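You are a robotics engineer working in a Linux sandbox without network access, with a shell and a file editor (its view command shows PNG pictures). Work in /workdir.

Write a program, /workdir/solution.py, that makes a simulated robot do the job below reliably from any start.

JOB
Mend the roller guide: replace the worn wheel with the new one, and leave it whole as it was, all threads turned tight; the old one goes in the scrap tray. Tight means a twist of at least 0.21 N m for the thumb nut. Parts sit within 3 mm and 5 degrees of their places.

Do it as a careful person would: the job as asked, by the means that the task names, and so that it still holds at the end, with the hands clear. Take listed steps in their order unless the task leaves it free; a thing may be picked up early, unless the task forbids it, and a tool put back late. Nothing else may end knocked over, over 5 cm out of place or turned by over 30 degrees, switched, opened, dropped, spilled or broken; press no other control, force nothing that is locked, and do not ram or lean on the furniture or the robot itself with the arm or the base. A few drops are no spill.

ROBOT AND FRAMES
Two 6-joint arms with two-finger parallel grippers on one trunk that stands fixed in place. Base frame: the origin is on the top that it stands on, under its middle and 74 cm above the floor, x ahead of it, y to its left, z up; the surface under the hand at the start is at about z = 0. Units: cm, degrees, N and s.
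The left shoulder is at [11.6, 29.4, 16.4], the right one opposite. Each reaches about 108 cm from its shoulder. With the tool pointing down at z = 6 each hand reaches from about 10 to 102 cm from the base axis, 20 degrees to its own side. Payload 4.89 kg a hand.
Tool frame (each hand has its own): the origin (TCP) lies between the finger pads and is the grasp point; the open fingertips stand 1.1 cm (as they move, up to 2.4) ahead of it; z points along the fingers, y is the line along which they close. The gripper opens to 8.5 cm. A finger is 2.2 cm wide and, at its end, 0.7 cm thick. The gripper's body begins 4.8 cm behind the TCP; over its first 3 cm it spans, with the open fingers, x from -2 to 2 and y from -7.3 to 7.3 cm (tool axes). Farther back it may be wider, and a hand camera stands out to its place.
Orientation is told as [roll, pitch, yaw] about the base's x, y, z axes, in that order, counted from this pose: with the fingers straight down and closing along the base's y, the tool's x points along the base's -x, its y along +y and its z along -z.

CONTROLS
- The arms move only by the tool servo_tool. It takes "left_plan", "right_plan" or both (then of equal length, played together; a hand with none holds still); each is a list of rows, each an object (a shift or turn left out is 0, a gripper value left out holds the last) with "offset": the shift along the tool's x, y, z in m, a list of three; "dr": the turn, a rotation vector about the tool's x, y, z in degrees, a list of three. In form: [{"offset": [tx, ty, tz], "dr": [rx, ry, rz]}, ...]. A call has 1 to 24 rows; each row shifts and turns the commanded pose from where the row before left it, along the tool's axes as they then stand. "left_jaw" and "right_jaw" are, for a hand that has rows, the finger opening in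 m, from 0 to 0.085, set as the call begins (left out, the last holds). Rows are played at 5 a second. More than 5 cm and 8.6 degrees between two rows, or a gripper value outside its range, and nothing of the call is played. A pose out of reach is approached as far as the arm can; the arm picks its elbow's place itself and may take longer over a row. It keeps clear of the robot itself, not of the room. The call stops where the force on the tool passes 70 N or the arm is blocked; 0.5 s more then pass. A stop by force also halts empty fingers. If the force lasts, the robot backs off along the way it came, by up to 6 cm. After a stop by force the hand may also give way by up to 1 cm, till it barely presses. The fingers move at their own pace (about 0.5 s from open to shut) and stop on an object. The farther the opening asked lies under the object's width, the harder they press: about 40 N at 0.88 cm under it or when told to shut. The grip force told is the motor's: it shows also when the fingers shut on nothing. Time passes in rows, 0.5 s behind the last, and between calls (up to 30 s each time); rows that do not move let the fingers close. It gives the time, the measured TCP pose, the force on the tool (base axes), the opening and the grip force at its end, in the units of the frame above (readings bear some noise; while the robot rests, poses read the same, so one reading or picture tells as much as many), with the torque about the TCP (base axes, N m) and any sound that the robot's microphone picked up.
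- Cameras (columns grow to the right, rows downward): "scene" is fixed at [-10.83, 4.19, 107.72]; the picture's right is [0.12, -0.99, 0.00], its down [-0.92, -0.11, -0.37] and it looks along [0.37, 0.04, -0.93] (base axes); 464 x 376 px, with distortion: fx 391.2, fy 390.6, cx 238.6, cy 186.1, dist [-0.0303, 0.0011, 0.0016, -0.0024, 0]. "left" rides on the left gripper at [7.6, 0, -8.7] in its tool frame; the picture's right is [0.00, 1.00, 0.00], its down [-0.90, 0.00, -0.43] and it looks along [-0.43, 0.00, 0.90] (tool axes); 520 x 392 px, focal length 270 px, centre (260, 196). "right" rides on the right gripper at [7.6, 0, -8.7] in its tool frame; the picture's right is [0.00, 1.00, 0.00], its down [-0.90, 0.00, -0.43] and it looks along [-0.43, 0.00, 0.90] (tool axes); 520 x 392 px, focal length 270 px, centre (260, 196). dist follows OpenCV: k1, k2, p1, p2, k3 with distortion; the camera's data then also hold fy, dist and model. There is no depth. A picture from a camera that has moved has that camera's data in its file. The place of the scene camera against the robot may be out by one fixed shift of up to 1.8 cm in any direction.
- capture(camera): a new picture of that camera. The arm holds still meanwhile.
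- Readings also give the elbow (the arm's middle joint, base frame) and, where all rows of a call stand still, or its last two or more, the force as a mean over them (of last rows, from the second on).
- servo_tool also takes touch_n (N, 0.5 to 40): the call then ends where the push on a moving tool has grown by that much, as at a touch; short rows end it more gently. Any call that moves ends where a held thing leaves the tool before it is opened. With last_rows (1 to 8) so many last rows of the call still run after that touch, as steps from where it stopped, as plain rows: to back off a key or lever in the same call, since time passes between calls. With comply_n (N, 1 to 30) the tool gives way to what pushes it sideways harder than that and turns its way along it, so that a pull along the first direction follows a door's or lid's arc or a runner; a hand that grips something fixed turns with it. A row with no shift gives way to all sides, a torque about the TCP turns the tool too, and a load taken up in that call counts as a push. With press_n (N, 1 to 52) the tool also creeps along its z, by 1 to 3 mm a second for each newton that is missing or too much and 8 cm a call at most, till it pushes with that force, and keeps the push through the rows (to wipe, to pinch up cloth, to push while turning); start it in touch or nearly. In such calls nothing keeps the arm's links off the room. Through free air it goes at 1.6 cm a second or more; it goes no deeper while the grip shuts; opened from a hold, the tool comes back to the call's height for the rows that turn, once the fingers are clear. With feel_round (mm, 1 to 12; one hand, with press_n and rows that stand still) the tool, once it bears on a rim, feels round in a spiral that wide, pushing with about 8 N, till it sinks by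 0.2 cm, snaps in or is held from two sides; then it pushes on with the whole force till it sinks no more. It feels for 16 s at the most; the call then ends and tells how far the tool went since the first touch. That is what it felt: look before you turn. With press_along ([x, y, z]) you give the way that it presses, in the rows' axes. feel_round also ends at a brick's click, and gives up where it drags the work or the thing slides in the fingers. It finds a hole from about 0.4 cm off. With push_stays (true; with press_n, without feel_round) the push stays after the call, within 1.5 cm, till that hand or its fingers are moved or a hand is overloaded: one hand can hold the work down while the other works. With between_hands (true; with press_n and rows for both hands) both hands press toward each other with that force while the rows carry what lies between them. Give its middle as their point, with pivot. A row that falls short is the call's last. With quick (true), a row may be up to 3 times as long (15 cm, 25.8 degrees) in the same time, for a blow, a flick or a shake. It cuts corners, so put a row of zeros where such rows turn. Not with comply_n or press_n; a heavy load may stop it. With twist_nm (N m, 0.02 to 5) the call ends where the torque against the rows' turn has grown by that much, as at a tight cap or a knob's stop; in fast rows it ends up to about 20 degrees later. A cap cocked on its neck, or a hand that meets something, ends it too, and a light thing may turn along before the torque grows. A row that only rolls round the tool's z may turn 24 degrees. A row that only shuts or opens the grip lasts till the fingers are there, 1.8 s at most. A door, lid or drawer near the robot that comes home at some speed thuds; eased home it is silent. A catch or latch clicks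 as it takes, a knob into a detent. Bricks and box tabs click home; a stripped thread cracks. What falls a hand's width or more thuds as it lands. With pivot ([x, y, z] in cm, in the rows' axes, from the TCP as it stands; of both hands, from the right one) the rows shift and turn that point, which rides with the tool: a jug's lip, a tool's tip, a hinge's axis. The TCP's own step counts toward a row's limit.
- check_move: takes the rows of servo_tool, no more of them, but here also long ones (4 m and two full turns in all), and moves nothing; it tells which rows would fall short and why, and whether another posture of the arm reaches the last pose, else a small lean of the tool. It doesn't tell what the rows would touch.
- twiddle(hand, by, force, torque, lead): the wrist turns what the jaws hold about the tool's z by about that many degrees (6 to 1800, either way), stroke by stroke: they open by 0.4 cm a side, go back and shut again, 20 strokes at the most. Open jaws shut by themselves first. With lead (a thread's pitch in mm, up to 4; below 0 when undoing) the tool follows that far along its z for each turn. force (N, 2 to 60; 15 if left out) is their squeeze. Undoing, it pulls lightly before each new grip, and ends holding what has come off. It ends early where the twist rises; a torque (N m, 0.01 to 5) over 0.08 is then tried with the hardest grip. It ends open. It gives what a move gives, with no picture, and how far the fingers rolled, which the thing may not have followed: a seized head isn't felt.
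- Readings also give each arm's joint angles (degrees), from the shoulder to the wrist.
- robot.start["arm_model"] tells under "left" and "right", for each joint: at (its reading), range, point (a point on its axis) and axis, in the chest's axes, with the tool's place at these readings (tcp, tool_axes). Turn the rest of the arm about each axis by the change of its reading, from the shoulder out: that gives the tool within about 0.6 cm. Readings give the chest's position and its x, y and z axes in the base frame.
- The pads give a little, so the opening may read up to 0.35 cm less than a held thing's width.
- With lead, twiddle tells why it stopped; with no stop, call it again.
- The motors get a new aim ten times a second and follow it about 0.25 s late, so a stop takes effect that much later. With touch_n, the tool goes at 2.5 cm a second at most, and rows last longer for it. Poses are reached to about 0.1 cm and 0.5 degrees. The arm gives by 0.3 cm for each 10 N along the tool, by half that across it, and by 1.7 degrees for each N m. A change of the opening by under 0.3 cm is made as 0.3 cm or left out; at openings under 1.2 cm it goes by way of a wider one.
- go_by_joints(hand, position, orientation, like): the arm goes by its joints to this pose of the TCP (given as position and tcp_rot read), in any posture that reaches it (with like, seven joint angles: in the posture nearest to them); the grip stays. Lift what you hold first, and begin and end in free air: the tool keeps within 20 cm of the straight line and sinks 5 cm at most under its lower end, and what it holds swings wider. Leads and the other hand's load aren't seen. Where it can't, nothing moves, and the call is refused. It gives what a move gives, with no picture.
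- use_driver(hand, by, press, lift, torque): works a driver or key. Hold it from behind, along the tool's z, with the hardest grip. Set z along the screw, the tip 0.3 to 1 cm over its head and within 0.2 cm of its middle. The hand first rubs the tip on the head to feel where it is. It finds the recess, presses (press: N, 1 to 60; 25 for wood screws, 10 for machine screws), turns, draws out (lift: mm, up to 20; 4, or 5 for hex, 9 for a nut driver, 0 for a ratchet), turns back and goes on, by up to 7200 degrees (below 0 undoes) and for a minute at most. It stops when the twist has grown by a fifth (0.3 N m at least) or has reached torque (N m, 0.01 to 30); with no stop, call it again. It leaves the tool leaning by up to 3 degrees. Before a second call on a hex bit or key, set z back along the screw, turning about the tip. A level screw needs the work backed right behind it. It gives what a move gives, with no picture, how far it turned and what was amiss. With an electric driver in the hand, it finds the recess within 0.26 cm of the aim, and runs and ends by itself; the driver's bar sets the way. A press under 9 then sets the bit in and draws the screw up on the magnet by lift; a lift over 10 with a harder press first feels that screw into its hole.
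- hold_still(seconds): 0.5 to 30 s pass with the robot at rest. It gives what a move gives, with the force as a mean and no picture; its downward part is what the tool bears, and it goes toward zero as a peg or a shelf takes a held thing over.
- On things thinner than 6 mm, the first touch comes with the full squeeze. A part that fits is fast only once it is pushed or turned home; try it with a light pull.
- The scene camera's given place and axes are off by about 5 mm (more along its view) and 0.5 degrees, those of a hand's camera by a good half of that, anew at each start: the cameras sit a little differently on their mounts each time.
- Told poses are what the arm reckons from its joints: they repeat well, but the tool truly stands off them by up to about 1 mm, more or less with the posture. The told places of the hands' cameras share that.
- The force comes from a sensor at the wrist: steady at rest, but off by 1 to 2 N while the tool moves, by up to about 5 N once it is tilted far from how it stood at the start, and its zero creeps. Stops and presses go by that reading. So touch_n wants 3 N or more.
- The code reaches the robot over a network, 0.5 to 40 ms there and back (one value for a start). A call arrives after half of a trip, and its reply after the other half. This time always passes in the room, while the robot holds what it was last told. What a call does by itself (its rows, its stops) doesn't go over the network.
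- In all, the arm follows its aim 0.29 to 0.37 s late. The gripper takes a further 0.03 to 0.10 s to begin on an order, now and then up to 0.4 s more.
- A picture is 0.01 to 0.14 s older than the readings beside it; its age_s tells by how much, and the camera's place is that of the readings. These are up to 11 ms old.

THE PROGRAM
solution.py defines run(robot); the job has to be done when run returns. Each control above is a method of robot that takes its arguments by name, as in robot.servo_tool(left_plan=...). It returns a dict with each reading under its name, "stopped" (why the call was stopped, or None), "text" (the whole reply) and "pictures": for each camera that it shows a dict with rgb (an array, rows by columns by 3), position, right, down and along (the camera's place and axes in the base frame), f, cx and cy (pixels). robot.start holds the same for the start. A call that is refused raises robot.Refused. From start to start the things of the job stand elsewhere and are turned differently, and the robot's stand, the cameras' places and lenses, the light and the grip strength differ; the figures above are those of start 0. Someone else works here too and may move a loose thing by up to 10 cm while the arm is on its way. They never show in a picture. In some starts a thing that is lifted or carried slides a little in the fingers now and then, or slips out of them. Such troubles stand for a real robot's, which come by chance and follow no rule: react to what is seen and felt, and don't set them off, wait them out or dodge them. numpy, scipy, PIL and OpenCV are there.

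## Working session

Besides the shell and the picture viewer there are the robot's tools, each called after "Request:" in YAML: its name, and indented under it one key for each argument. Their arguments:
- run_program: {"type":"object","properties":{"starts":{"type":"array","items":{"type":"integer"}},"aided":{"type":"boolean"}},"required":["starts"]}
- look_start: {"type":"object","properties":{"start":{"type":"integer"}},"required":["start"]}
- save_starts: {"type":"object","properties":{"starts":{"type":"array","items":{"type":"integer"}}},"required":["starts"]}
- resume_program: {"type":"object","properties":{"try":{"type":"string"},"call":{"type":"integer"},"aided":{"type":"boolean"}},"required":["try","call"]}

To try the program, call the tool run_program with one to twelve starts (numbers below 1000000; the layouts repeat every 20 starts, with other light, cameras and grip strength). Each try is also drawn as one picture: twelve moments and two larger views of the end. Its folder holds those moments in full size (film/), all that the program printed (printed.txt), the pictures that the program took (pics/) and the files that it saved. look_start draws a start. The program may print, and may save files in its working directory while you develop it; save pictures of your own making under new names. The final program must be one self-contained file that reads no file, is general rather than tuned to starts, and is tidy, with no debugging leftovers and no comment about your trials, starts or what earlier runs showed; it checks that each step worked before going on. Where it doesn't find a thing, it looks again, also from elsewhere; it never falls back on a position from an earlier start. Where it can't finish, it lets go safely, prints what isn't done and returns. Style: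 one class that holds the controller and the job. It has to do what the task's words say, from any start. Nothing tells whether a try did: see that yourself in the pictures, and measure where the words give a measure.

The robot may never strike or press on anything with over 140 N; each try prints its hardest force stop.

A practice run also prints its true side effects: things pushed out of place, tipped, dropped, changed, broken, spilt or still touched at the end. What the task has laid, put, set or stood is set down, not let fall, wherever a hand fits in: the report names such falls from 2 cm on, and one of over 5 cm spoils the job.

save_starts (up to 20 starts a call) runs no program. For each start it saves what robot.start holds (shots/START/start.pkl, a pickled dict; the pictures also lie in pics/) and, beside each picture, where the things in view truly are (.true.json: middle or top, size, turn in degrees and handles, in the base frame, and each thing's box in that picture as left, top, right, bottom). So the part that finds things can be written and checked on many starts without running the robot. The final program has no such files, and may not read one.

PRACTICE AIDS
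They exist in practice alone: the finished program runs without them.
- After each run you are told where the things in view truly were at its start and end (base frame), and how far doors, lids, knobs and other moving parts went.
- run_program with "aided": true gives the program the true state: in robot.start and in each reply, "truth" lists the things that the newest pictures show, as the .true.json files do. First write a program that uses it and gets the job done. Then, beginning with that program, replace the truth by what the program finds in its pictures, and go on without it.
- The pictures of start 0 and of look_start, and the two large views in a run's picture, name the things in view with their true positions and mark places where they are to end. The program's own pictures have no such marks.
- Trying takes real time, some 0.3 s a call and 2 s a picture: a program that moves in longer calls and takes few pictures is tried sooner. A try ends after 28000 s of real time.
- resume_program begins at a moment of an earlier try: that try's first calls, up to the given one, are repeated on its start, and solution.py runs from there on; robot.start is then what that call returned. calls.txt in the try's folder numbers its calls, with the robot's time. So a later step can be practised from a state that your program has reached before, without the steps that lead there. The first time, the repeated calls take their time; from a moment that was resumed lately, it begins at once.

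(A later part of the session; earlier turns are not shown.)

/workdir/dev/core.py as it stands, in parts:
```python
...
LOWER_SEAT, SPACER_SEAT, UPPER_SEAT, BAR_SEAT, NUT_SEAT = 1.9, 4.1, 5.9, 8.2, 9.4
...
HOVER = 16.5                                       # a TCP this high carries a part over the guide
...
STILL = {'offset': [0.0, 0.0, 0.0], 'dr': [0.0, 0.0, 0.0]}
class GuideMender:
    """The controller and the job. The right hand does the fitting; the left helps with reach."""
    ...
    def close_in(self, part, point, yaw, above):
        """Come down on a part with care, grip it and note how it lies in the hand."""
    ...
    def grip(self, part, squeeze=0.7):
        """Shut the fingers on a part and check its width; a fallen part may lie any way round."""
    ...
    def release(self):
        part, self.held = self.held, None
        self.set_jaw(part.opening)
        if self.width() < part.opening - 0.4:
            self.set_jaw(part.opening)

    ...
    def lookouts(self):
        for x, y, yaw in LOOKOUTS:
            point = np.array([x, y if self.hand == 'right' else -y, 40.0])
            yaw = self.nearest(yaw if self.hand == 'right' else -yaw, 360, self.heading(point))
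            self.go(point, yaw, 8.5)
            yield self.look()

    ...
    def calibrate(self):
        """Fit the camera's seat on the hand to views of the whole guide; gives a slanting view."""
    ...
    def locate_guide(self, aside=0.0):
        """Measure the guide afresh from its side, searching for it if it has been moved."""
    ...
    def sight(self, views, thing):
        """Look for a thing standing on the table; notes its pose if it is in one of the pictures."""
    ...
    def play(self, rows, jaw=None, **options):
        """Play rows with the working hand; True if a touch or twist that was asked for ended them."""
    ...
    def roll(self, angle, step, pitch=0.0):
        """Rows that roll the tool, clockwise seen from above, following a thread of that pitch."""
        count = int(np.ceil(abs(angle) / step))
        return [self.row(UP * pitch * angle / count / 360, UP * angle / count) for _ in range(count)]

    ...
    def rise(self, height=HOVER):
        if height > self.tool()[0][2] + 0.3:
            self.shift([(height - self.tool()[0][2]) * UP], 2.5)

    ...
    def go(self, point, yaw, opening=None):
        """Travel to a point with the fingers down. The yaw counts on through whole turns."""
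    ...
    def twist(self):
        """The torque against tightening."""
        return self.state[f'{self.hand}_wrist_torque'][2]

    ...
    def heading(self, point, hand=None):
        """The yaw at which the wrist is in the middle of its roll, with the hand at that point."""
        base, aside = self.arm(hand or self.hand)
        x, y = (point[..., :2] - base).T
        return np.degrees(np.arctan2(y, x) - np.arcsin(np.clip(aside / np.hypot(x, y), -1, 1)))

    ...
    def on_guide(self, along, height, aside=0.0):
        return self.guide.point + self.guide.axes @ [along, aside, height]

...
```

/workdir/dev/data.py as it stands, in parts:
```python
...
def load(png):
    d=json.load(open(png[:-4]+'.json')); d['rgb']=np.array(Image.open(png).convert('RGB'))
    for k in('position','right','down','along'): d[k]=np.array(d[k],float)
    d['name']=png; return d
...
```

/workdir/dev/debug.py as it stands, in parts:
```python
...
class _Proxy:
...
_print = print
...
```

Request:
run_program:
  starts: [200,201,202,203,204,205,206,207,208,209]

```text
start 200: the program ran to its end; ended at 838 s after 538 calls; force stops 0; side effects: none; picture: runs/037_start200/film.png
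truly, at the start (base frame, cm): wheel middle [26.5, 17.4, 3.0], turned -90.0 degrees; wheel middle [26.5, 17.4, 7.0], turned -90.0 degrees; wheel middle [12.9, 27.8, 1.1], turned 24.0 degrees; wheel middle [26.5, 10.0, 7.0], turned -90.0 degrees; wheel middle [26.5, 2.6, 3.0], turned -90.0 degrees; wheel middle [26.5, 2.6, 7.0], turned -90.0 degrees; tie bar middle [26.5, 10.0, 8.8], turned -90.0 degrees; thumb nut middle [26.5, 23.2, 10.6], turned -90.0 degrees; thumb nut middle [26.5, -3.2, 10.6], turned -90.0 degrees; worn wheel middle [26.5, 10.0, 3.0], turned -90.0 degrees; scrap top [19.8, -21.6, 0.4], turned -93.0 degrees; leaflet middle [48.3, 18.3, 13.3], turned -75.0 degrees; guide base middle [26.5, 10.0, 5.1], turned -90.0 degrees
truly, at the end (base frame, cm): wheel middle [26.4, 17.4, 3.0], turned -90.0 degrees; wheel middle [26.4, 17.4, 7.0], turned -90.0 degrees; wheel middle [26.4, 10.0, 3.0], turned -7.0 degrees; black spacer middle [26.4, 10.0, 5.0], turned -90.0 degrees; wheel middle [26.4, 10.0, 7.0], turned -91.0 degrees; wheel middle [26.3, 2.6, 3.0], turned -90.0 degrees; wheel middle [26.3, 2.6, 7.0], turned -90.0 degrees; tie bar middle [26.4, 9.9, 8.8], turned -90.0 degrees; thumb nut middle [26.4, 23.2, 10.6], turned 31.0 degrees; thumb nut middle [26.3, -3.2, 10.6], turned 11.0 degrees; worn wheel middle [20.3, -21.6, 1.5], turned -30.0 degrees; scrap top [19.8, -21.6, 0.4], turned -93.0 degrees; guide base middle [26.4, 10.0, 5.1], turned -90.0 degrees; leaflet middle [48.3, 18.3, 13.3], turned -75.0 degrees; scrap tray middle [19.8, -21.6, 1.8], turned -93.0 degrees
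Done: take off the thumb nut 1.
Done: take off the thumb nut 2.
Done: take off the tie bar.
Done: take off the upper wheel.
Done: take off the spacer.
Done: put the worn wheel in the tray.
Done: fit the new wheel.
Done: fit the spacer.
Done: fit the upper wheel.
Done: fit the tie bar.
Done: fit the thumb nut 2.
Done: fit the thumb nut 1.
The guide is mended.

start 201: the program ran to its end; ended at 859 s after 506 calls; force stops 0; side effects: none; picture: runs/037_start201/film.png
truly, at the start (base frame, cm): wheel middle [26.5, 12.4, 3.0], turned -90.0 degrees; wheel middle [26.5, 12.4, 7.0], turned -90.0 degrees; wheel middle [35.1, 19.1, 1.1], turned 40.0 degrees; wheel middle [26.5, 5.0, 7.0], turned -90.0 degrees; wheel middle [26.5, -2.4, 3.0], turned -90.0 degrees; wheel middle [26.5, -2.4, 7.0], turned -90.0 degrees; tie bar middle [26.5, 5.0, 8.8], turned -90.0 degrees; thumb nut middle [26.5, 18.2, 10.6], turned -90.0 degrees; thumb nut middle [26.5, -8.2, 10.6], turned -90.0 degrees; worn wheel middle [26.5, 5.0, 3.0], turned -90.0 degrees; leaflet middle [53.8, -0.2, 13.3], turned -98.0 degrees; guide base middle [26.5, 5.0, 5.1], turned -90.0 degrees; scrap tray middle [22.5, -22.8, 1.8], turned -102.0 degrees
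truly, at the end (base frame, cm): wheel middle [26.2, 12.4, 3.0], turned -90.0 degrees; wheel middle [26.2, 12.4, 7.0], turned -90.0 degrees; wheel middle [26.2, 5.0, 3.0], turned -93.0 degrees; wheel middle [26.3, 5.0, 7.0], turned -89.0 degrees; wheel middle [26.2, -2.4, 3.0], turned -90.0 degrees; wheel middle [26.2, -2.4, 7.0], turned -90.0 degrees; tie bar middle [26.3, 5.0, 8.8], turned -90.0 degrees; thumb nut middle [26.3, 18.2, 10.6], turned 25.0 degrees; thumb nut middle [26.3, -8.2, 10.6], turned 29.0 degrees; worn wheel middle [23.3, -22.8, 1.5], turned -30.0 degrees; scrap top [22.5, -22.8, 0.4], turned -102.0 degrees; guide base middle [26.3, 5.0, 5.1], turned -90.0 degrees; leaflet middle [53.8, -0.2, 13.3], turned -98.0 degrees; scrap tray middle [22.5, -22.8, 1.8], turned -102.0 degrees
Done: take off the thumb nut 1.
Done: take off the thumb nut 2.
Done: take off the tie bar.
Done: take off the upper wheel.
Done: take off the spacer.
Done: put the worn wheel in the tray.
Done: fit the new wheel.
Done: fit the spacer.
Done: fit the upper wheel.
Done: fit the tie bar.
Done: fit the thumb nut 2.
Done: fit the thumb nut 1.
The guide is mended.

start 202: the program ran to its end; ended at 846 s after 533 calls; force stops 0; side effects: none; picture: runs/037_start202/film.png
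truly, at the start (base frame, cm): wheel middle [31.5, 12.4, 3.0], turned -90.0 degrees; wheel middle [31.5, 12.4, 7.0], turned -90.0 degrees; wheel middle [17.6, 13.4, 1.1], turned 179.0 degrees; wheel middle [31.5, 5.0, 7.0], turned -90.0 degrees; wheel middle [31.5, -2.4, 3.0], turned -90.0 degrees; wheel middle [31.5, -2.4, 7.0], turned -90.0 degrees; tie bar middle [31.5, 5.0, 8.8], turned -90.0 degrees; thumb nut middle [31.5, 18.2, 10.6], turned -90.0 degrees; thumb nut middle [31.5, -8.2, 10.6], turned -90.0 degrees; worn wheel middle [31.5, 5.0, 3.0], turned -90.0 degrees; scrap top [32.8, -23.5, 0.4], turned -122.0 degrees; leaflet middle [62.5, -2.3, 13.3], turned -105.0 degrees; guide base middle [31.5, 5.0, 5.1], turned -90.0 degrees; scrap tray middle [32.8, -23.5, 1.8], turned -122.0 degrees
truly, at the end (base frame, cm): wheel middle [31.5, 12.2, 3.0], turned -90.0 degrees; wheel middle [31.5, 12.2, 7.0], turned -90.0 degrees; wheel middle [31.5, 4.8, 3.0], turned 179.0 degrees; wheel middle [31.5, 4.8, 7.0], turned -90.0 degrees; wheel middle [31.4, -2.6, 3.0], turned -90.0 degrees; wheel middle [31.4, -2.6, 7.0], turned -90.0 degrees; tie bar middle [31.5, 4.7, 8.8], turned -90.0 degrees; thumb nut middle [31.5, 18.0, 10.6], turned 119.0 degrees; thumb nut middle [31.4, -8.4, 10.6], turned 25.0 degrees; worn wheel middle [33.3, -23.9, 1.5], turned 165.0 degrees; scrap top [32.8, -23.5, 0.4], turned -122.0 degrees; guide base middle [31.4, 4.8, 5.1], turned -90.0 degrees; scrap tray middle [32.8, -23.5, 1.8], turned -122.0 degrees; leaflet middle [62.5, -2.3, 13.3], turned -105.0 degrees
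Done: take off the thumb nut 1.
With the thumb nut 2: it slipped out of the fingers.
Done: take off the thumb nut 2.
Done: take off the tie bar.
Done: take off the upper wheel.
Done: take off the spacer.
Done: put the worn wheel in the tray.
Done: fit the new wheel.
Done: fit the spacer.
Done: fit the upper wheel.
Done: fit the tie bar.
Done: fit the thumb nut 2.
Done: fit the thumb nut 1.
The guide is mended.

start 203: the program ran to its end; ended at 869 s after 535 calls; force stops 0; side effects: none; picture: runs/037_start203/film.png
truly, at the start (base frame, cm): wheel middle [31.5, 12.4, 3.0], turned -90.0 degrees; wheel middle [31.5, 12.4, 7.0], turned -90.0 degrees; wheel middle [27.5, 29.7, 1.1], turned -128.0 degrees; wheel middle [31.5, 5.0, 7.0], turned -90.0 degrees; wheel middle [31.5, -2.4, 3.0], turned -90.0 degrees; wheel middle [31.5, -2.4, 7.0], turned -90.0 degrees; tie bar middle [31.5, 5.0, 8.8], turned -90.0 degrees; thumb nut middle [31.5, 18.2, 10.6], turned -90.0 degrees; thumb nut middle [31.5, -8.2, 10.6], turned -90.0 degrees; worn wheel middle [31.5, 5.0, 3.0], turned -90.0 degrees; scrap top [23.6, -25.7, 0.4], turned -90.0 degrees; leaflet middle [63.1, 16.5, 13.3], turned -79.0 degrees; tape measure middle [69.0, -47.0, 3.3], turned -70.0 degrees
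truly, at the end (base frame, cm): wheel middle [31.4, 12.4, 3.0], turned -90.0 degrees; wheel middle [31.4, 12.4, 7.0], turned -90.0 degrees; wheel middle [31.4, 5.0, 3.0], turned -98.0 degrees; wheel middle [31.4, 5.1, 7.0], turned -92.0 degrees; wheel middle [31.4, -2.3, 3.0], turned -90.0 degrees; wheel middle [31.4, -2.3, 7.0], turned -90.0 degrees; tie bar middle [31.4, 5.0, 8.8], turned -90.0 degrees; thumb nut middle [31.4, 18.3, 10.6], turned 27.0 degrees; thumb nut middle [31.3, -8.1, 10.6], turned 18.0 degrees; worn wheel middle [23.8, -26.2, 1.5], turned -30.0 degrees; scrap top [23.6, -25.7, 0.4], turned -90.0 degrees; guide base middle [31.4, 5.1, 5.1], turned -90.0 degrees; scrap tray middle [23.6, -25.7, 1.8], turned -90.0 degrees; leaflet middle [63.1, 16.5, 13.3], turned -79.0 degrees
Done: take off the thumb nut 1.
Done: take off the thumb nut 2.
Done: take off the tie bar.
With the upper wheel: it slipped out of the fingers.
Done: take off the upper wheel.
Done: take off the spacer.
Done: put the worn wheel in the tray.
Done: fit the new wheel.
Done: fit the spacer.
Done: fit the upper wheel.
Done: fit the tie bar.
Done: fit the thumb nut 2.
Done: fit the thumb nut 1.
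The guide is mended.

start 204: the program ran to its end; ended at 1043 s after 695 calls; force stops 0; side effects: none; picture: runs/037_start204/film.png
truly, at the start (base frame, cm): wheel middle [26.5, 12.4, 3.0], turned -90.0 degrees; wheel middle [26.5, 12.4, 7.0], turned -90.0 degrees; wheel middle [21.6, 28.9, 1.1], turned 87.0 degrees; wheel middle [26.5, 5.0, 7.0], turned -90.0 degrees; wheel middle [26.5, -2.4, 3.0], turned -90.0 degrees; wheel middle [26.5, -2.4, 7.0], turned -90.0 degrees; tie bar middle [26.5, 5.0, 8.8], turned -90.0 degrees; thumb nut middle [26.5, 18.2, 10.6], turned -90.0 degrees; thumb nut middle [26.5, -8.2, 10.6], turned -90.0 degrees; worn wheel middle [26.5, 5.0, 3.0], turned -90.0 degrees; scrap top [36.3, -23.5, 0.4], turned -91.0 degrees; leaflet middle [58.5, -3.5, 13.3], turned -89.0 degrees; scrap tray middle [36.3, -23.5, 1.8], turned -91.0 degrees
truly, at the end (base frame, cm): wheel middle [26.4, 12.4, 3.0], turned -91.0 degrees; wheel middle [26.4, 12.4, 7.0], turned -91.0 degrees; wheel middle [26.3, 5.0, 3.0], turned -111.0 degrees; wheel middle [26.3, 4.9, 7.0], turned -54.0 degrees; wheel middle [26.2, -2.4, 3.0], turned -91.0 degrees; wheel middle [26.2, -2.4, 7.0], turned -91.0 degrees; tie bar middle [26.3, 4.9, 8.8], turned -90.0 degrees; thumb nut middle [26.4, 18.2, 10.6], turned 22.0 degrees; thumb nut middle [26.2, -8.2, 10.6], turned -71.0 degrees; worn wheel middle [35.9, -23.5, 1.5], turned -171.0 degrees; scrap top [36.3, -23.5, 0.4], turned -91.0 degrees; guide base middle [26.3, 5.0, 5.1], turned -90.0 degrees; leaflet middle [58.5, -3.5, 13.3], turned -89.0 degrees; scrap tray middle [36.3, -23.5, 1.8], turned -91.0 degrees
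With the thumb nut 1: it slipped out of the fingers.
Done: take off the thumb nut 1.
Done: take off the thumb nut 2.
Done: take off the tie bar.
Done: take off the upper wheel.
Done: take off the spacer.
With the worn wheel: it slipped out of the fingers.
Done: put the worn wheel in the tray.
With the new wheel: it slipped out of the fingers.
Done: fit the new wheel.
Done: fit the spacer.
With the upper wheel: the fingers did not get it.
With the upper wheel: it has slid in the fingers.
Done: fit the upper wheel.
Done: fit the tie bar.
Done: fit the thumb nut 2.
Done: fit the thumb nut 1.
The guide is mended.

start 205: the program ran to its end; ended at 835 s after 542 calls; force stops 0; side effects: none; picture: runs/037_start205/film.png
truly, at the start (base frame, cm): wheel middle [21.5, 17.4, 3.0], turned -90.0 degrees; wheel middle [21.5, 17.4, 7.0], turned -90.0 degrees; wheel middle [10.7, 20.5, 1.1], turned -76.0 degrees; wheel middle [21.5, 10.0, 7.0], turned -90.0 degrees; wheel middle [21.5, 2.6, 3.0], turned -90.0 degrees; wheel middle [21.5, 2.6, 7.0], turned -90.0 degrees; tie bar middle [21.5, 10.0, 8.8], turned -90.0 degrees; thumb nut middle [21.5, 23.2, 10.6], turned -90.0 degrees; thumb nut middle [21.5, -3.2, 10.6], turned -90.0 degrees; worn wheel middle [21.5, 10.0, 3.0], turned -90.0 degrees; scrap top [10.6, -12.1, 0.4], turned -90.0 degrees; leaflet middle [43.6, 1.3, 13.3], turned -97.0 degrees; guide base middle [21.5, 10.0, 5.1], turned -90.0 degrees
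truly, at the end (base frame, cm): wheel middle [21.4, 17.3, 3.0], turned -90.0 degrees; wheel middle [21.4, 17.3, 7.0], turned -90.0 degrees; wheel middle [21.5, 9.9, 3.0], turned -31.0 degrees; wheel middle [21.5, 9.9, 7.0], turned -90.0 degrees; wheel middle [21.4, 2.5, 3.0], turned -90.0 degrees; wheel middle [21.4, 2.5, 7.0], turned -90.0 degrees; tie bar middle [21.5, 9.9, 8.8], turned -90.0 degrees; thumb nut middle [21.4, 23.1, 10.6], turned 29.0 degrees; thumb nut middle [21.4, -3.3, 10.6], turned 32.0 degrees; worn wheel middle [10.5, -11.3, 1.5], turned -180.0 degrees; scrap top [10.6, -12.1, 0.4], turned -90.0 degrees; guide base middle [21.4, 9.9, 5.1], turned -90.0 degrees; leaflet middle [43.6, 1.3, 13.3], turned -97.0 degrees; scrap tray middle [10.6, -12.1, 1.8], turned -90.0 degrees
Done: take off the thumb nut 1.
Done: take off the thumb nut 2.
Done: take off the tie bar.
Done: take off the upper wheel.
Done: take off the spacer.
Done: put the worn wheel in the tray.
Done: fit the new wheel.
Done: fit the spacer.
Done: fit the upper wheel.
Done: fit the tie bar.
Done: fit the thumb nut 2.
Done: fit the thumb nut 1.
The guide is mended.

start 206: the program ran to its end; ended at 808 s after 507 calls; force stops 0; side effects: none; picture: runs/037_start206/film.png
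truly, at the start (base frame, cm): wheel middle [31.5, 17.4, 3.0], turned -90.0 degrees; black spacer middle [31.5, 17.4, 5.0], turned -90.0 degrees; wheel middle [31.5, 17.4, 7.0], turned -90.0 degrees; wheel middle [41.6, 11.6, 1.1], turned -156.0 degrees; black spacer middle [31.5, 10.0, 5.0], turned -90.0 degrees; wheel middle [31.5, 10.0, 7.0], turned -90.0 degrees; wheel middle [31.5, 2.6, 3.0], turned -90.0 degrees; black spacer middle [31.5, 2.6, 5.0], turned -90.0 degrees; wheel middle [31.5, 2.6, 7.0], turned -90.0 degrees; tie bar middle [31.5, 10.0, 8.8], turned -90.0 degrees; thumb nut middle [31.5, 23.2, 10.6], turned -90.0 degrees; thumb nut middle [31.5, -3.2, 10.6], turned -90.0 degrees; worn wheel middle [31.5, 10.0, 3.0], turned -90.0 degrees; scrap top [27.5, -16.2, 0.4], turned -80.0 degrees; leaflet middle [62.0, 14.5, 13.3], turned -73.0 degrees; scrap tray middle [27.5, -16.2, 1.8], turned -80.0 degrees
truly, at the end (base frame, cm): wheel middle [31.4, 17.4, 3.0], turned -90.0 degrees; black spacer middle [31.4, 17.4, 5.0], turned -90.0 degrees; wheel middle [31.4, 17.4, 7.0], turned -90.0 degrees; wheel middle [31.4, 10.0, 3.0], turned 144.0 degrees; black spacer middle [31.4, 10.0, 5.0], turned -89.0 degrees; wheel middle [31.4, 10.0, 7.0], turned -90.0 degrees; wheel middle [31.4, 2.6, 3.0], turned -90.0 degrees; black spacer middle [31.4, 2.6, 5.0], turned -90.0 degrees; wheel middle [31.4, 2.6, 7.0], turned -90.0 degrees; tie bar middle [31.3, 10.0, 8.8], turned -90.0 degrees; thumb nut middle [31.4, 23.2, 10.6], turned 32.0 degrees; thumb nut middle [31.3, -3.2, 10.6], turned 31.0 degrees; worn wheel middle [27.2, -16.2, 1.5], turned -150.0 degrees; scrap top [27.5, -16.2, 0.4], turned -80.0 degrees; guide base middle [31.4, 10.0, 5.1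], turned -90.0 degrees; scrap tray middle [27.5, -16.2, 1.8], turned -80.0 degrees
Done: take off the thumb nut 1.
Done: take off the thumb nut 2.
Done: take off the tie bar.
Done: take off the upper wheel.
Done: take off the spacer.
Done: put the worn wheel in the tray.
Done: fit the new wheel.
Done: fit the spacer.
Done: fit the upper wheel.
Done: fit the tie bar.
Done: fit the thumb nut 2.
Done: fit the thumb nut 1.
The guide is mended.

start 207: the program ran to its end; ended at 794 s after 509 calls; force stops 0; side effects: none; picture: runs/037_start207/film.png
truly, at the start (base frame, cm): wheel middle [31.5, 12.4, 3.0], turned -90.0 degrees; black spacer middle [31.5, 12.4, 5.0], turned -90.0 degrees; wheel middle [31.5, 12.4, 7.0], turned -90.0 degrees; wheel middle [42.5, 22.4, 1.1], turned 74.0 degrees; black spacer middle [31.5, 5.0, 5.0], turned -90.0 degrees; wheel middle [31.5, 5.0, 7.0], turned -90.0 degrees; wheel middle [31.5, -2.4, 3.0], turned -90.0 degrees; black spacer middle [31.5, -2.4, 5.0], turned -90.0 degrees; wheel middle [31.5, -2.4, 7.0], turned -90.0 degrees; tie bar middle [31.5, 5.0, 8.8], turned -90.0 degrees; thumb nut middle [31.5, 18.2, 10.6], turned -90.0 degrees; thumb nut middle [31.5, -8.2, 10.6], turned -90.0 degrees; worn wheel middle [31.5, 5.0, 3.0], turned -90.0 degrees; leaflet middle [55.3, -4.2, 13.3], turned -93.0 degrees; scrap tray middle [33.4, -24.2, 1.8], turned -69.0 degrees; tape measure middle [69.0, -47.0, 3.3], turned -70.0 degrees
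truly, at the end (base frame, cm): wheel middle [31.5, 12.3, 3.0], turned -90.0 degrees; wheel middle [31.5, 12.3, 7.0], turned -90.0 degrees; wheel middle [31.5, 4.9, 3.0], turned -166.0 degrees; wheel middle [31.5, 4.9, 7.0], turned -90.0 degrees; wheel middle [31.4, -2.5, 3.0], turned -90.0 degrees; black spacer middle [31.4, -2.5, 5.0], turned -90.0 degrees; wheel middle [31.4, -2.5, 7.0], turned -90.0 degrees; tie bar middle [31.5, 4.9, 8.8], turned -90.0 degrees; thumb nut middle [31.5, 18.1, 10.6], turned 16.0 degrees; thumb nut middle [31.4, -8.3, 10.6], turned 23.0 degrees; worn wheel middle [33.8, -23.7, 1.5], turned -165.0 degrees; scrap top [33.4, -24.2, 0.4], turned -69.0 degrees; guide base middle [31.5, 4.9, 5.1], turned -90.0 degrees; leaflet middle [55.3, -4.2, 13.3], turned -93.0 degrees; scrap tray middle [33.4, -24.2, 1.8], turned -69.0 degrees
Done: take off the thumb nut 1.
Done: take off the thumb nut 2.
Done: take off the tie bar.
Done: take off the upper wheel.
Done: take off the spacer.
Done: put the worn wheel in the tray.
Done: fit the new wheel.
Done: fit the spacer.
Done: fit the upper wheel.
Done: fit the tie bar.
Done: fit the thumb nut 2.
Done: fit the thumb nut 1.
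The guide is mended.

start 208: the program ran to its end; ended at 817 s after 527 calls; force stops 0; side effects: none; picture: runs/037_start208/film.png
truly, at the start (base frame, cm): wheel middle [31.5, 17.4, 3.0], turned -90.0 degrees; wheel middle [31.5, 17.4, 7.0], turned -90.0 degrees; wheel middle [17.4, 21.6, 1.1], turned 40.0 degrees; wheel middle [31.5, 10.0, 7.0], turned -90.0 degrees; wheel middle [31.5, 2.6, 3.0], turned -90.0 degrees; wheel middle [31.5, 2.6, 7.0], turned -90.0 degrees; tie bar middle [31.5, 10.0, 8.8], turned -90.0 degrees; thumb nut middle [31.5, 23.2, 10.6], turned -90.0 degrees; thumb nut middle [31.5, -3.2, 10.6], turned -90.0 degrees; worn wheel middle [31.5, 10.0, 3.0], turned -90.0 degrees; scrap top [40.6, -21.0, 0.4], turned -63.0 degrees; leaflet middle [58.8, 15.0, 13.3], turned -74.0 degrees; scrap tray middle [40.6, -21.0, 1.8], turned -63.0 degrees; guide base middle [31.5, 10.0, 5.1], turned -90.0 degrees
truly, at the end (base frame, cm): wheel middle [31.4, 17.3, 3.0], turned -90.0 degrees; wheel middle [31.4, 17.3, 7.0], turned -90.0 degrees; wheel middle [31.4, 10.0, 3.0], turned 40.0 degrees; wheel middle [31.4, 9.9, 7.0], turned -15.0 degrees; wheel middle [31.4, 2.5, 3.0], turned -90.0 degrees; wheel middle [31.4, 2.5, 7.0], turned -90.0 degrees; tie bar middle [31.5, 9.9, 8.8], turned -90.0 degrees; thumb nut middle [31.5, 23.1, 10.6], turned 14.0 degrees; thumb nut middle [31.3, -3.3, 10.6], turned 27.0 degrees; worn wheel middle [40.8, -20.5, 1.5], turned -165.0 degrees; scrap top [40.6, -21.0, 0.4], turned -63.0 degrees; guide base middle [31.4, 9.9, 5.1], turned -90.0 degrees; leaflet middle [58.8, 15.0, 13.3], turned -74.0 degrees
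Done: take off the thumb nut 1.
Done: take off the thumb nut 2.
Done: take off the tie bar.
Done: take off the upper wheel.
Done: take off the spacer.
Done: put the worn wheel in the tray.
Done: fit the new wheel.
Done: fit the spacer.
Done: fit the upper wheel.
Done: fit the tie bar.
Done: fit the thumb nut 2.
Done: fit the thumb nut 1.
The guide is mended.

start 209: the program ran to its end; ended at 918 s after 571 calls; force stops 0; side effects: none; picture: runs/037_start209/film.png
truly, at the start (base frame, cm): wheel middle [26.5, 12.4, 3.0], turned -90.0 degrees; wheel middle [26.5, 12.4, 7.0], turned -90.0 degrees; wheel middle [37.0, 27.0, 1.1], turned 0.0 degrees; wheel middle [26.5, 5.0, 7.0], turned -90.0 degrees; wheel middle [26.5, -2.4, 3.0], turned -90.0 degrees; wheel middle [26.5, -2.4, 7.0], turned -90.0 degrees; tie bar middle [26.5, 5.0, 8.8], turned -90.0 degrees; thumb nut middle [26.5, 18.2, 10.6], turned -90.0 degrees; thumb nut middle [26.5, -8.2, 10.6], turned -90.0 degrees; worn wheel middle [26.5, 5.0, 3.0], turned -90.0 degrees; scrap top [20.5, -28.8, 0.4], turned -66.0 degrees; leaflet middle [48.1, -4.4, 13.3], turned -99.0 degrees; guide base middle [26.5, 5.0, 5.1], turned -90.0 degrees
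truly, at the end (base frame, cm): wheel middle [26.4, 12.4, 3.0], turned -90.0 degrees; wheel middle [26.4, 12.4, 7.0], turned -90.0 degrees; wheel middle [26.4, 5.0, 3.0], turned 0.0 degrees; wheel middle [26.3, 5.0, 7.0], turned -90.0 degrees; wheel middle [26.3, -2.4, 3.0], turned -90.0 degrees; wheel middle [26.3, -2.4, 7.0], turned -90.0 degrees; tie bar middle [26.4, 4.9, 8.8], turned -90.0 degrees; thumb nut middle [26.4, 18.2, 10.6], turned 32.0 degrees; thumb nut middle [26.3, -8.2, 10.6], turned 58.0 degrees; worn wheel middle [19.8, -29.2, 1.5], turned -135.0 degrees; scrap top [20.5, -28.8, 0.4], turned -66.0 degrees; guide base middle [26.4, 5.0, 5.1], turned -90.0 degrees; leaflet middle [48.1, -4.4, 13.3], turned -99.0 degrees
Done: take off the thumb nut 1.
Done: take off the thumb nut 2.
Done: take off the tie bar.
Done: take off the upper wheel.
Done: take off the spacer.
Done: put the worn wheel in the tray.
Done: fit the new wheel.
With the spacer: the fingers did not get it.
Done: fit the spacer.
Done: fit the upper wheel.
Done: fit the tie bar.
Done: fit the thumb nut 2.
Done: fit the thumb nut 1.
The guide is mended.
```

```bash
cd /workdir; cat > dev/exp_tight.py <<'EOF'

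def run(robot):
    p = _Proxy(robot); p.m = m = GuideMender(p)
    try:
        if 'arm_model' not in p.start:
            import pickle
            p.start = {**pickle.load(open('/workdir/shots/0/start.pkl', 'rb')), **robot.start}
        m.new.lost, m.new.mounted, m.new.seat = False, True, (0.0, LOWER_SEAT)
        for v in m.lookouts():
            if m.sight([v], m.guide): break
        m.calibrate()
        yaws = lambda: [t['yaw'] for t in p.truth if t['name'] == 'thumb nut']
        m.locate_guide(); _print('before', yaws())
        for nut in m.nuts:
            seat = m.on_guide(*nut.seat); yaw = m.heading(seat) + 60
            m.go([*seat[:2], HOVER], yaw, nut.opening); m.close_in(nut, seat, yaw, 3.0); m.grip(nut, 1.0)
            tw = [m.twist()]
            while len(tw) < 14 and max(tw) < 0.25:
                m.play(m.roll(0.8, 0.8) + [STILL]); tw.append(m.twist())
            _print(nut.name, tw); m.release(); m.rise()
        m.locate_guide(); _print('after', yaws())
    except Exception:
        _print(_tb.format_exc()[-500:])
EOF
cat dev/core.py dev/debug.py dev/exp_tight.py > solution.py; for s in 202 204 209; do tail -1 runs/037_start$s/calls.txt; done
```

```text
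533 846.2 s servo_tool
695 1042.8 s servo_tool
571 918.4 s servo_tool
```

Request:
resume_program:
  try: "037_start209"
  call: 571
  aided: true

```text
start 209: the program ran to its end; ended at 981 s after 49 calls; force stops 0; side effects: none; picture: runs/038_start209/film.png
truly, at the start (base frame, cm): wheel middle [26.5, 12.4, 3.0], turned -90.0 degrees; wheel middle [26.5, 12.4, 7.0], turned -90.0 degrees; wheel middle [37.0, 27.0, 1.1], turned 0.0 degrees; wheel middle [26.5, 5.0, 7.0], turned -90.0 degrees; wheel middle [26.5, -2.4, 3.0], turned -90.0 degrees; wheel middle [26.5, -2.4, 7.0], turned -90.0 degrees; tie bar middle [26.5, 5.0, 8.8], turned -90.0 degrees; thumb nut middle [26.5, 18.2, 10.6], turned -90.0 degrees; thumb nut middle [26.5, -8.2, 10.6], turned -90.0 degrees; worn wheel middle [26.5, 5.0, 3.0], turned -90.0 degrees; scrap top [20.5, -28.8, 0.4], turned -66.0 degrees; leaflet middle [48.1, -4.4, 13.3], turned -99.0 degrees; guide base middle [26.5, 5.0, 5.1], turned -90.0 degrees
truly, at the end (base frame, cm): wheel middle [26.3, 12.4, 3.0], turned -90.0 degrees; wheel middle [26.3, 12.4, 7.0], turned -90.0 degrees; wheel middle [26.3, 5.0, 3.0], turned 0.0 degrees; wheel middle [26.3, 5.0, 7.0], turned -90.0 degrees; wheel middle [26.3, -2.4, 3.0], turned -90.0 degrees; wheel middle [26.3, -2.4, 7.0], turned -90.0 degrees; tie bar middle [26.3, 4.9, 8.8], turned -90.0 degrees; thumb nut middle [26.4, 18.2, 10.6], turned 31.0 degrees; thumb nut middle [26.3, -8.2, 10.6], turned 58.0 degrees; worn wheel middle [19.8, -29.2, 1.5], turned -135.0 degrees; scrap top [20.5, -28.8, 0.4], turned -66.0 degrees; guide base middle [26.3, 5.0, 5.1], turned -90.0 degrees; leaflet middle [48.1, -4.4, 13.3], turned -99.0 degrees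; scrap tray middle [20.5, -28.8, 1.8], turned -66.0 degrees
before [32.0, 58.0]
thumb nut 1 [0.01, 0.26]
thumb nut 2 [0.01, 0.19, 0.39]
after [31.0, 58.0]
```

Request:
resume_program:
  try: "037_start202"
  call: 533
  aided: true

```text
start 202: the program ran to its end; ended at 916 s after 55 calls; force stops 0; side effects: none; picture: runs/039_start202/film.png
truly, at the start (base frame, cm): wheel middle [31.5, 12.4, 3.0], turned -90.0 degrees; wheel middle [31.5, 12.4, 7.0], turned -90.0 degrees; wheel middle [17.6, 13.4, 1.1], turned 179.0 degrees; wheel middle [31.5, 5.0, 7.0], turned -90.0 degrees; wheel middle [31.5, -2.4, 3.0], turned -90.0 degrees; wheel middle [31.5, -2.4, 7.0], turned -90.0 degrees; tie bar middle [31.5, 5.0, 8.8], turned -90.0 degrees; thumb nut middle [31.5, 18.2, 10.6], turned -90.0 degrees; thumb nut middle [31.5, -8.2, 10.6], turned -90.0 degrees; worn wheel middle [31.5, 5.0, 3.0], turned -90.0 degrees; scrap top [32.8, -23.5, 0.4], turned -122.0 degrees; leaflet middle [62.5, -2.3, 13.3], turned -105.0 degrees; guide base middle [31.5, 5.0, 5.1], turned -90.0 degrees; scrap tray middle [32.8, -23.5, 1.8], turned -122.0 degrees
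truly, at the end (base frame, cm): wheel middle [31.4, 12.2, 3.0], turned -90.0 degrees; wheel middle [31.4, 12.2, 7.0], turned -90.0 degrees; wheel middle [31.5, 4.8, 3.0], turned 179.0 degrees; wheel middle [31.5, 4.8, 7.0], turned -90.0 degrees; wheel middle [31.4, -2.6, 3.0], turned -90.0 degrees; wheel middle [31.4, -2.6, 7.0], turned -90.0 degrees; tie bar middle [31.5, 4.7, 8.8], turned -90.0 degrees; thumb nut middle [31.4, 18.0, 10.6], turned 118.0 degrees; thumb nut middle [31.4, -8.4, 10.6], turned 25.0 degrees; worn wheel middle [33.3, -23.9, 1.5], turned 165.0 degrees; scrap top [32.8, -23.5, 0.4], turned -122.0 degrees; guide base middle [31.4, 4.8, 5.1], turned -90.0 degrees; leaflet middle [62.5, -2.3, 13.3], turned -105.0 degrees; scrap tray middle [32.8, -23.5, 1.8], turned -122.0 degrees
before [119.0, 25.0]
thumb nut 1 [0.0, 0.41]
thumb nut 2 [-0.06, 0.12, 0.44]
after [118.0, 25.0]
```

Request:
resume_program:
  try: "037_start204"
  call: 695
  aided: true

```text
start 204: the program ran to its end; ended at 1111 s after 53 calls; force stops 0; side effects: none; picture: runs/040_start204/film.png
truly, at the start (base frame, cm): wheel middle [26.5, 12.4, 3.0], turned -90.0 degrees; wheel middle [26.5, 12.4, 7.0], turned -90.0 degrees; wheel middle [21.6, 28.9, 1.1], turned 87.0 degrees; wheel middle [26.5, 5.0, 7.0], turned -90.0 degrees; wheel middle [26.5, -2.4, 3.0], turned -90.0 degrees; wheel middle [26.5, -2.4, 7.0], turned -90.0 degrees; tie bar middle [26.5, 5.0, 8.8], turned -90.0 degrees; thumb nut middle [26.5, 18.2, 10.6], turned -90.0 degrees; thumb nut middle [26.5, -8.2, 10.6], turned -90.0 degrees; worn wheel middle [26.5, 5.0, 3.0], turned -90.0 degrees; scrap top [36.3, -23.5, 0.4], turned -91.0 degrees; leaflet middle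 [58.5, -3.5, 13.3], turned -89.0 degrees; scrap tray middle [36.3, -23.5, 1.8], turned -91.0 degrees
truly, at the end (base frame, cm): wheel middle [26.4, 12.4, 3.0], turned -91.0 degrees; wheel middle [26.4, 12.4, 7.0], turned -91.0 degrees; wheel middle [26.3, 5.0, 3.0], turned -111.0 degrees; wheel middle [26.3, 4.9, 7.0], turned -54.0 degrees; wheel middle [26.2, -2.4, 3.0], turned -91.0 degrees; wheel middle [26.2, -2.4, 7.0], turned -91.0 degrees; tie bar middle [26.3, 4.9, 8.8], turned -90.0 degrees; thumb nut middle [26.4, 18.2, 10.6], turned 21.0 degrees; thumb nut middle [26.2, -8.2, 10.6], turned -71.0 degrees; worn wheel middle [35.9, -23.5, 1.5], turned -171.0 degrees; scrap top [36.3, -23.5, 0.4], turned -91.0 degrees; guide base middle [26.3, 5.0, 5.1], turned -90.0 degrees; leaflet middle [58.5, -3.5, 13.3], turned -89.0 degrees; scrap tray middle [36.3, -23.5, 1.8], turned -91.0 degrees
before [22.0, -71.0]
thumb nut 1 [-0.01, 0.19, 0.43]
thumb nut 2 [0.0, 0.2, 0.6]
after [21.0, -71.0]
```

```bash
cd /workdir; cp dev/core.py solution.py; md5sum solution.py
```

```text
e9cf871a8d7eb76fbe89a969a2e4ba04  solution.py
```

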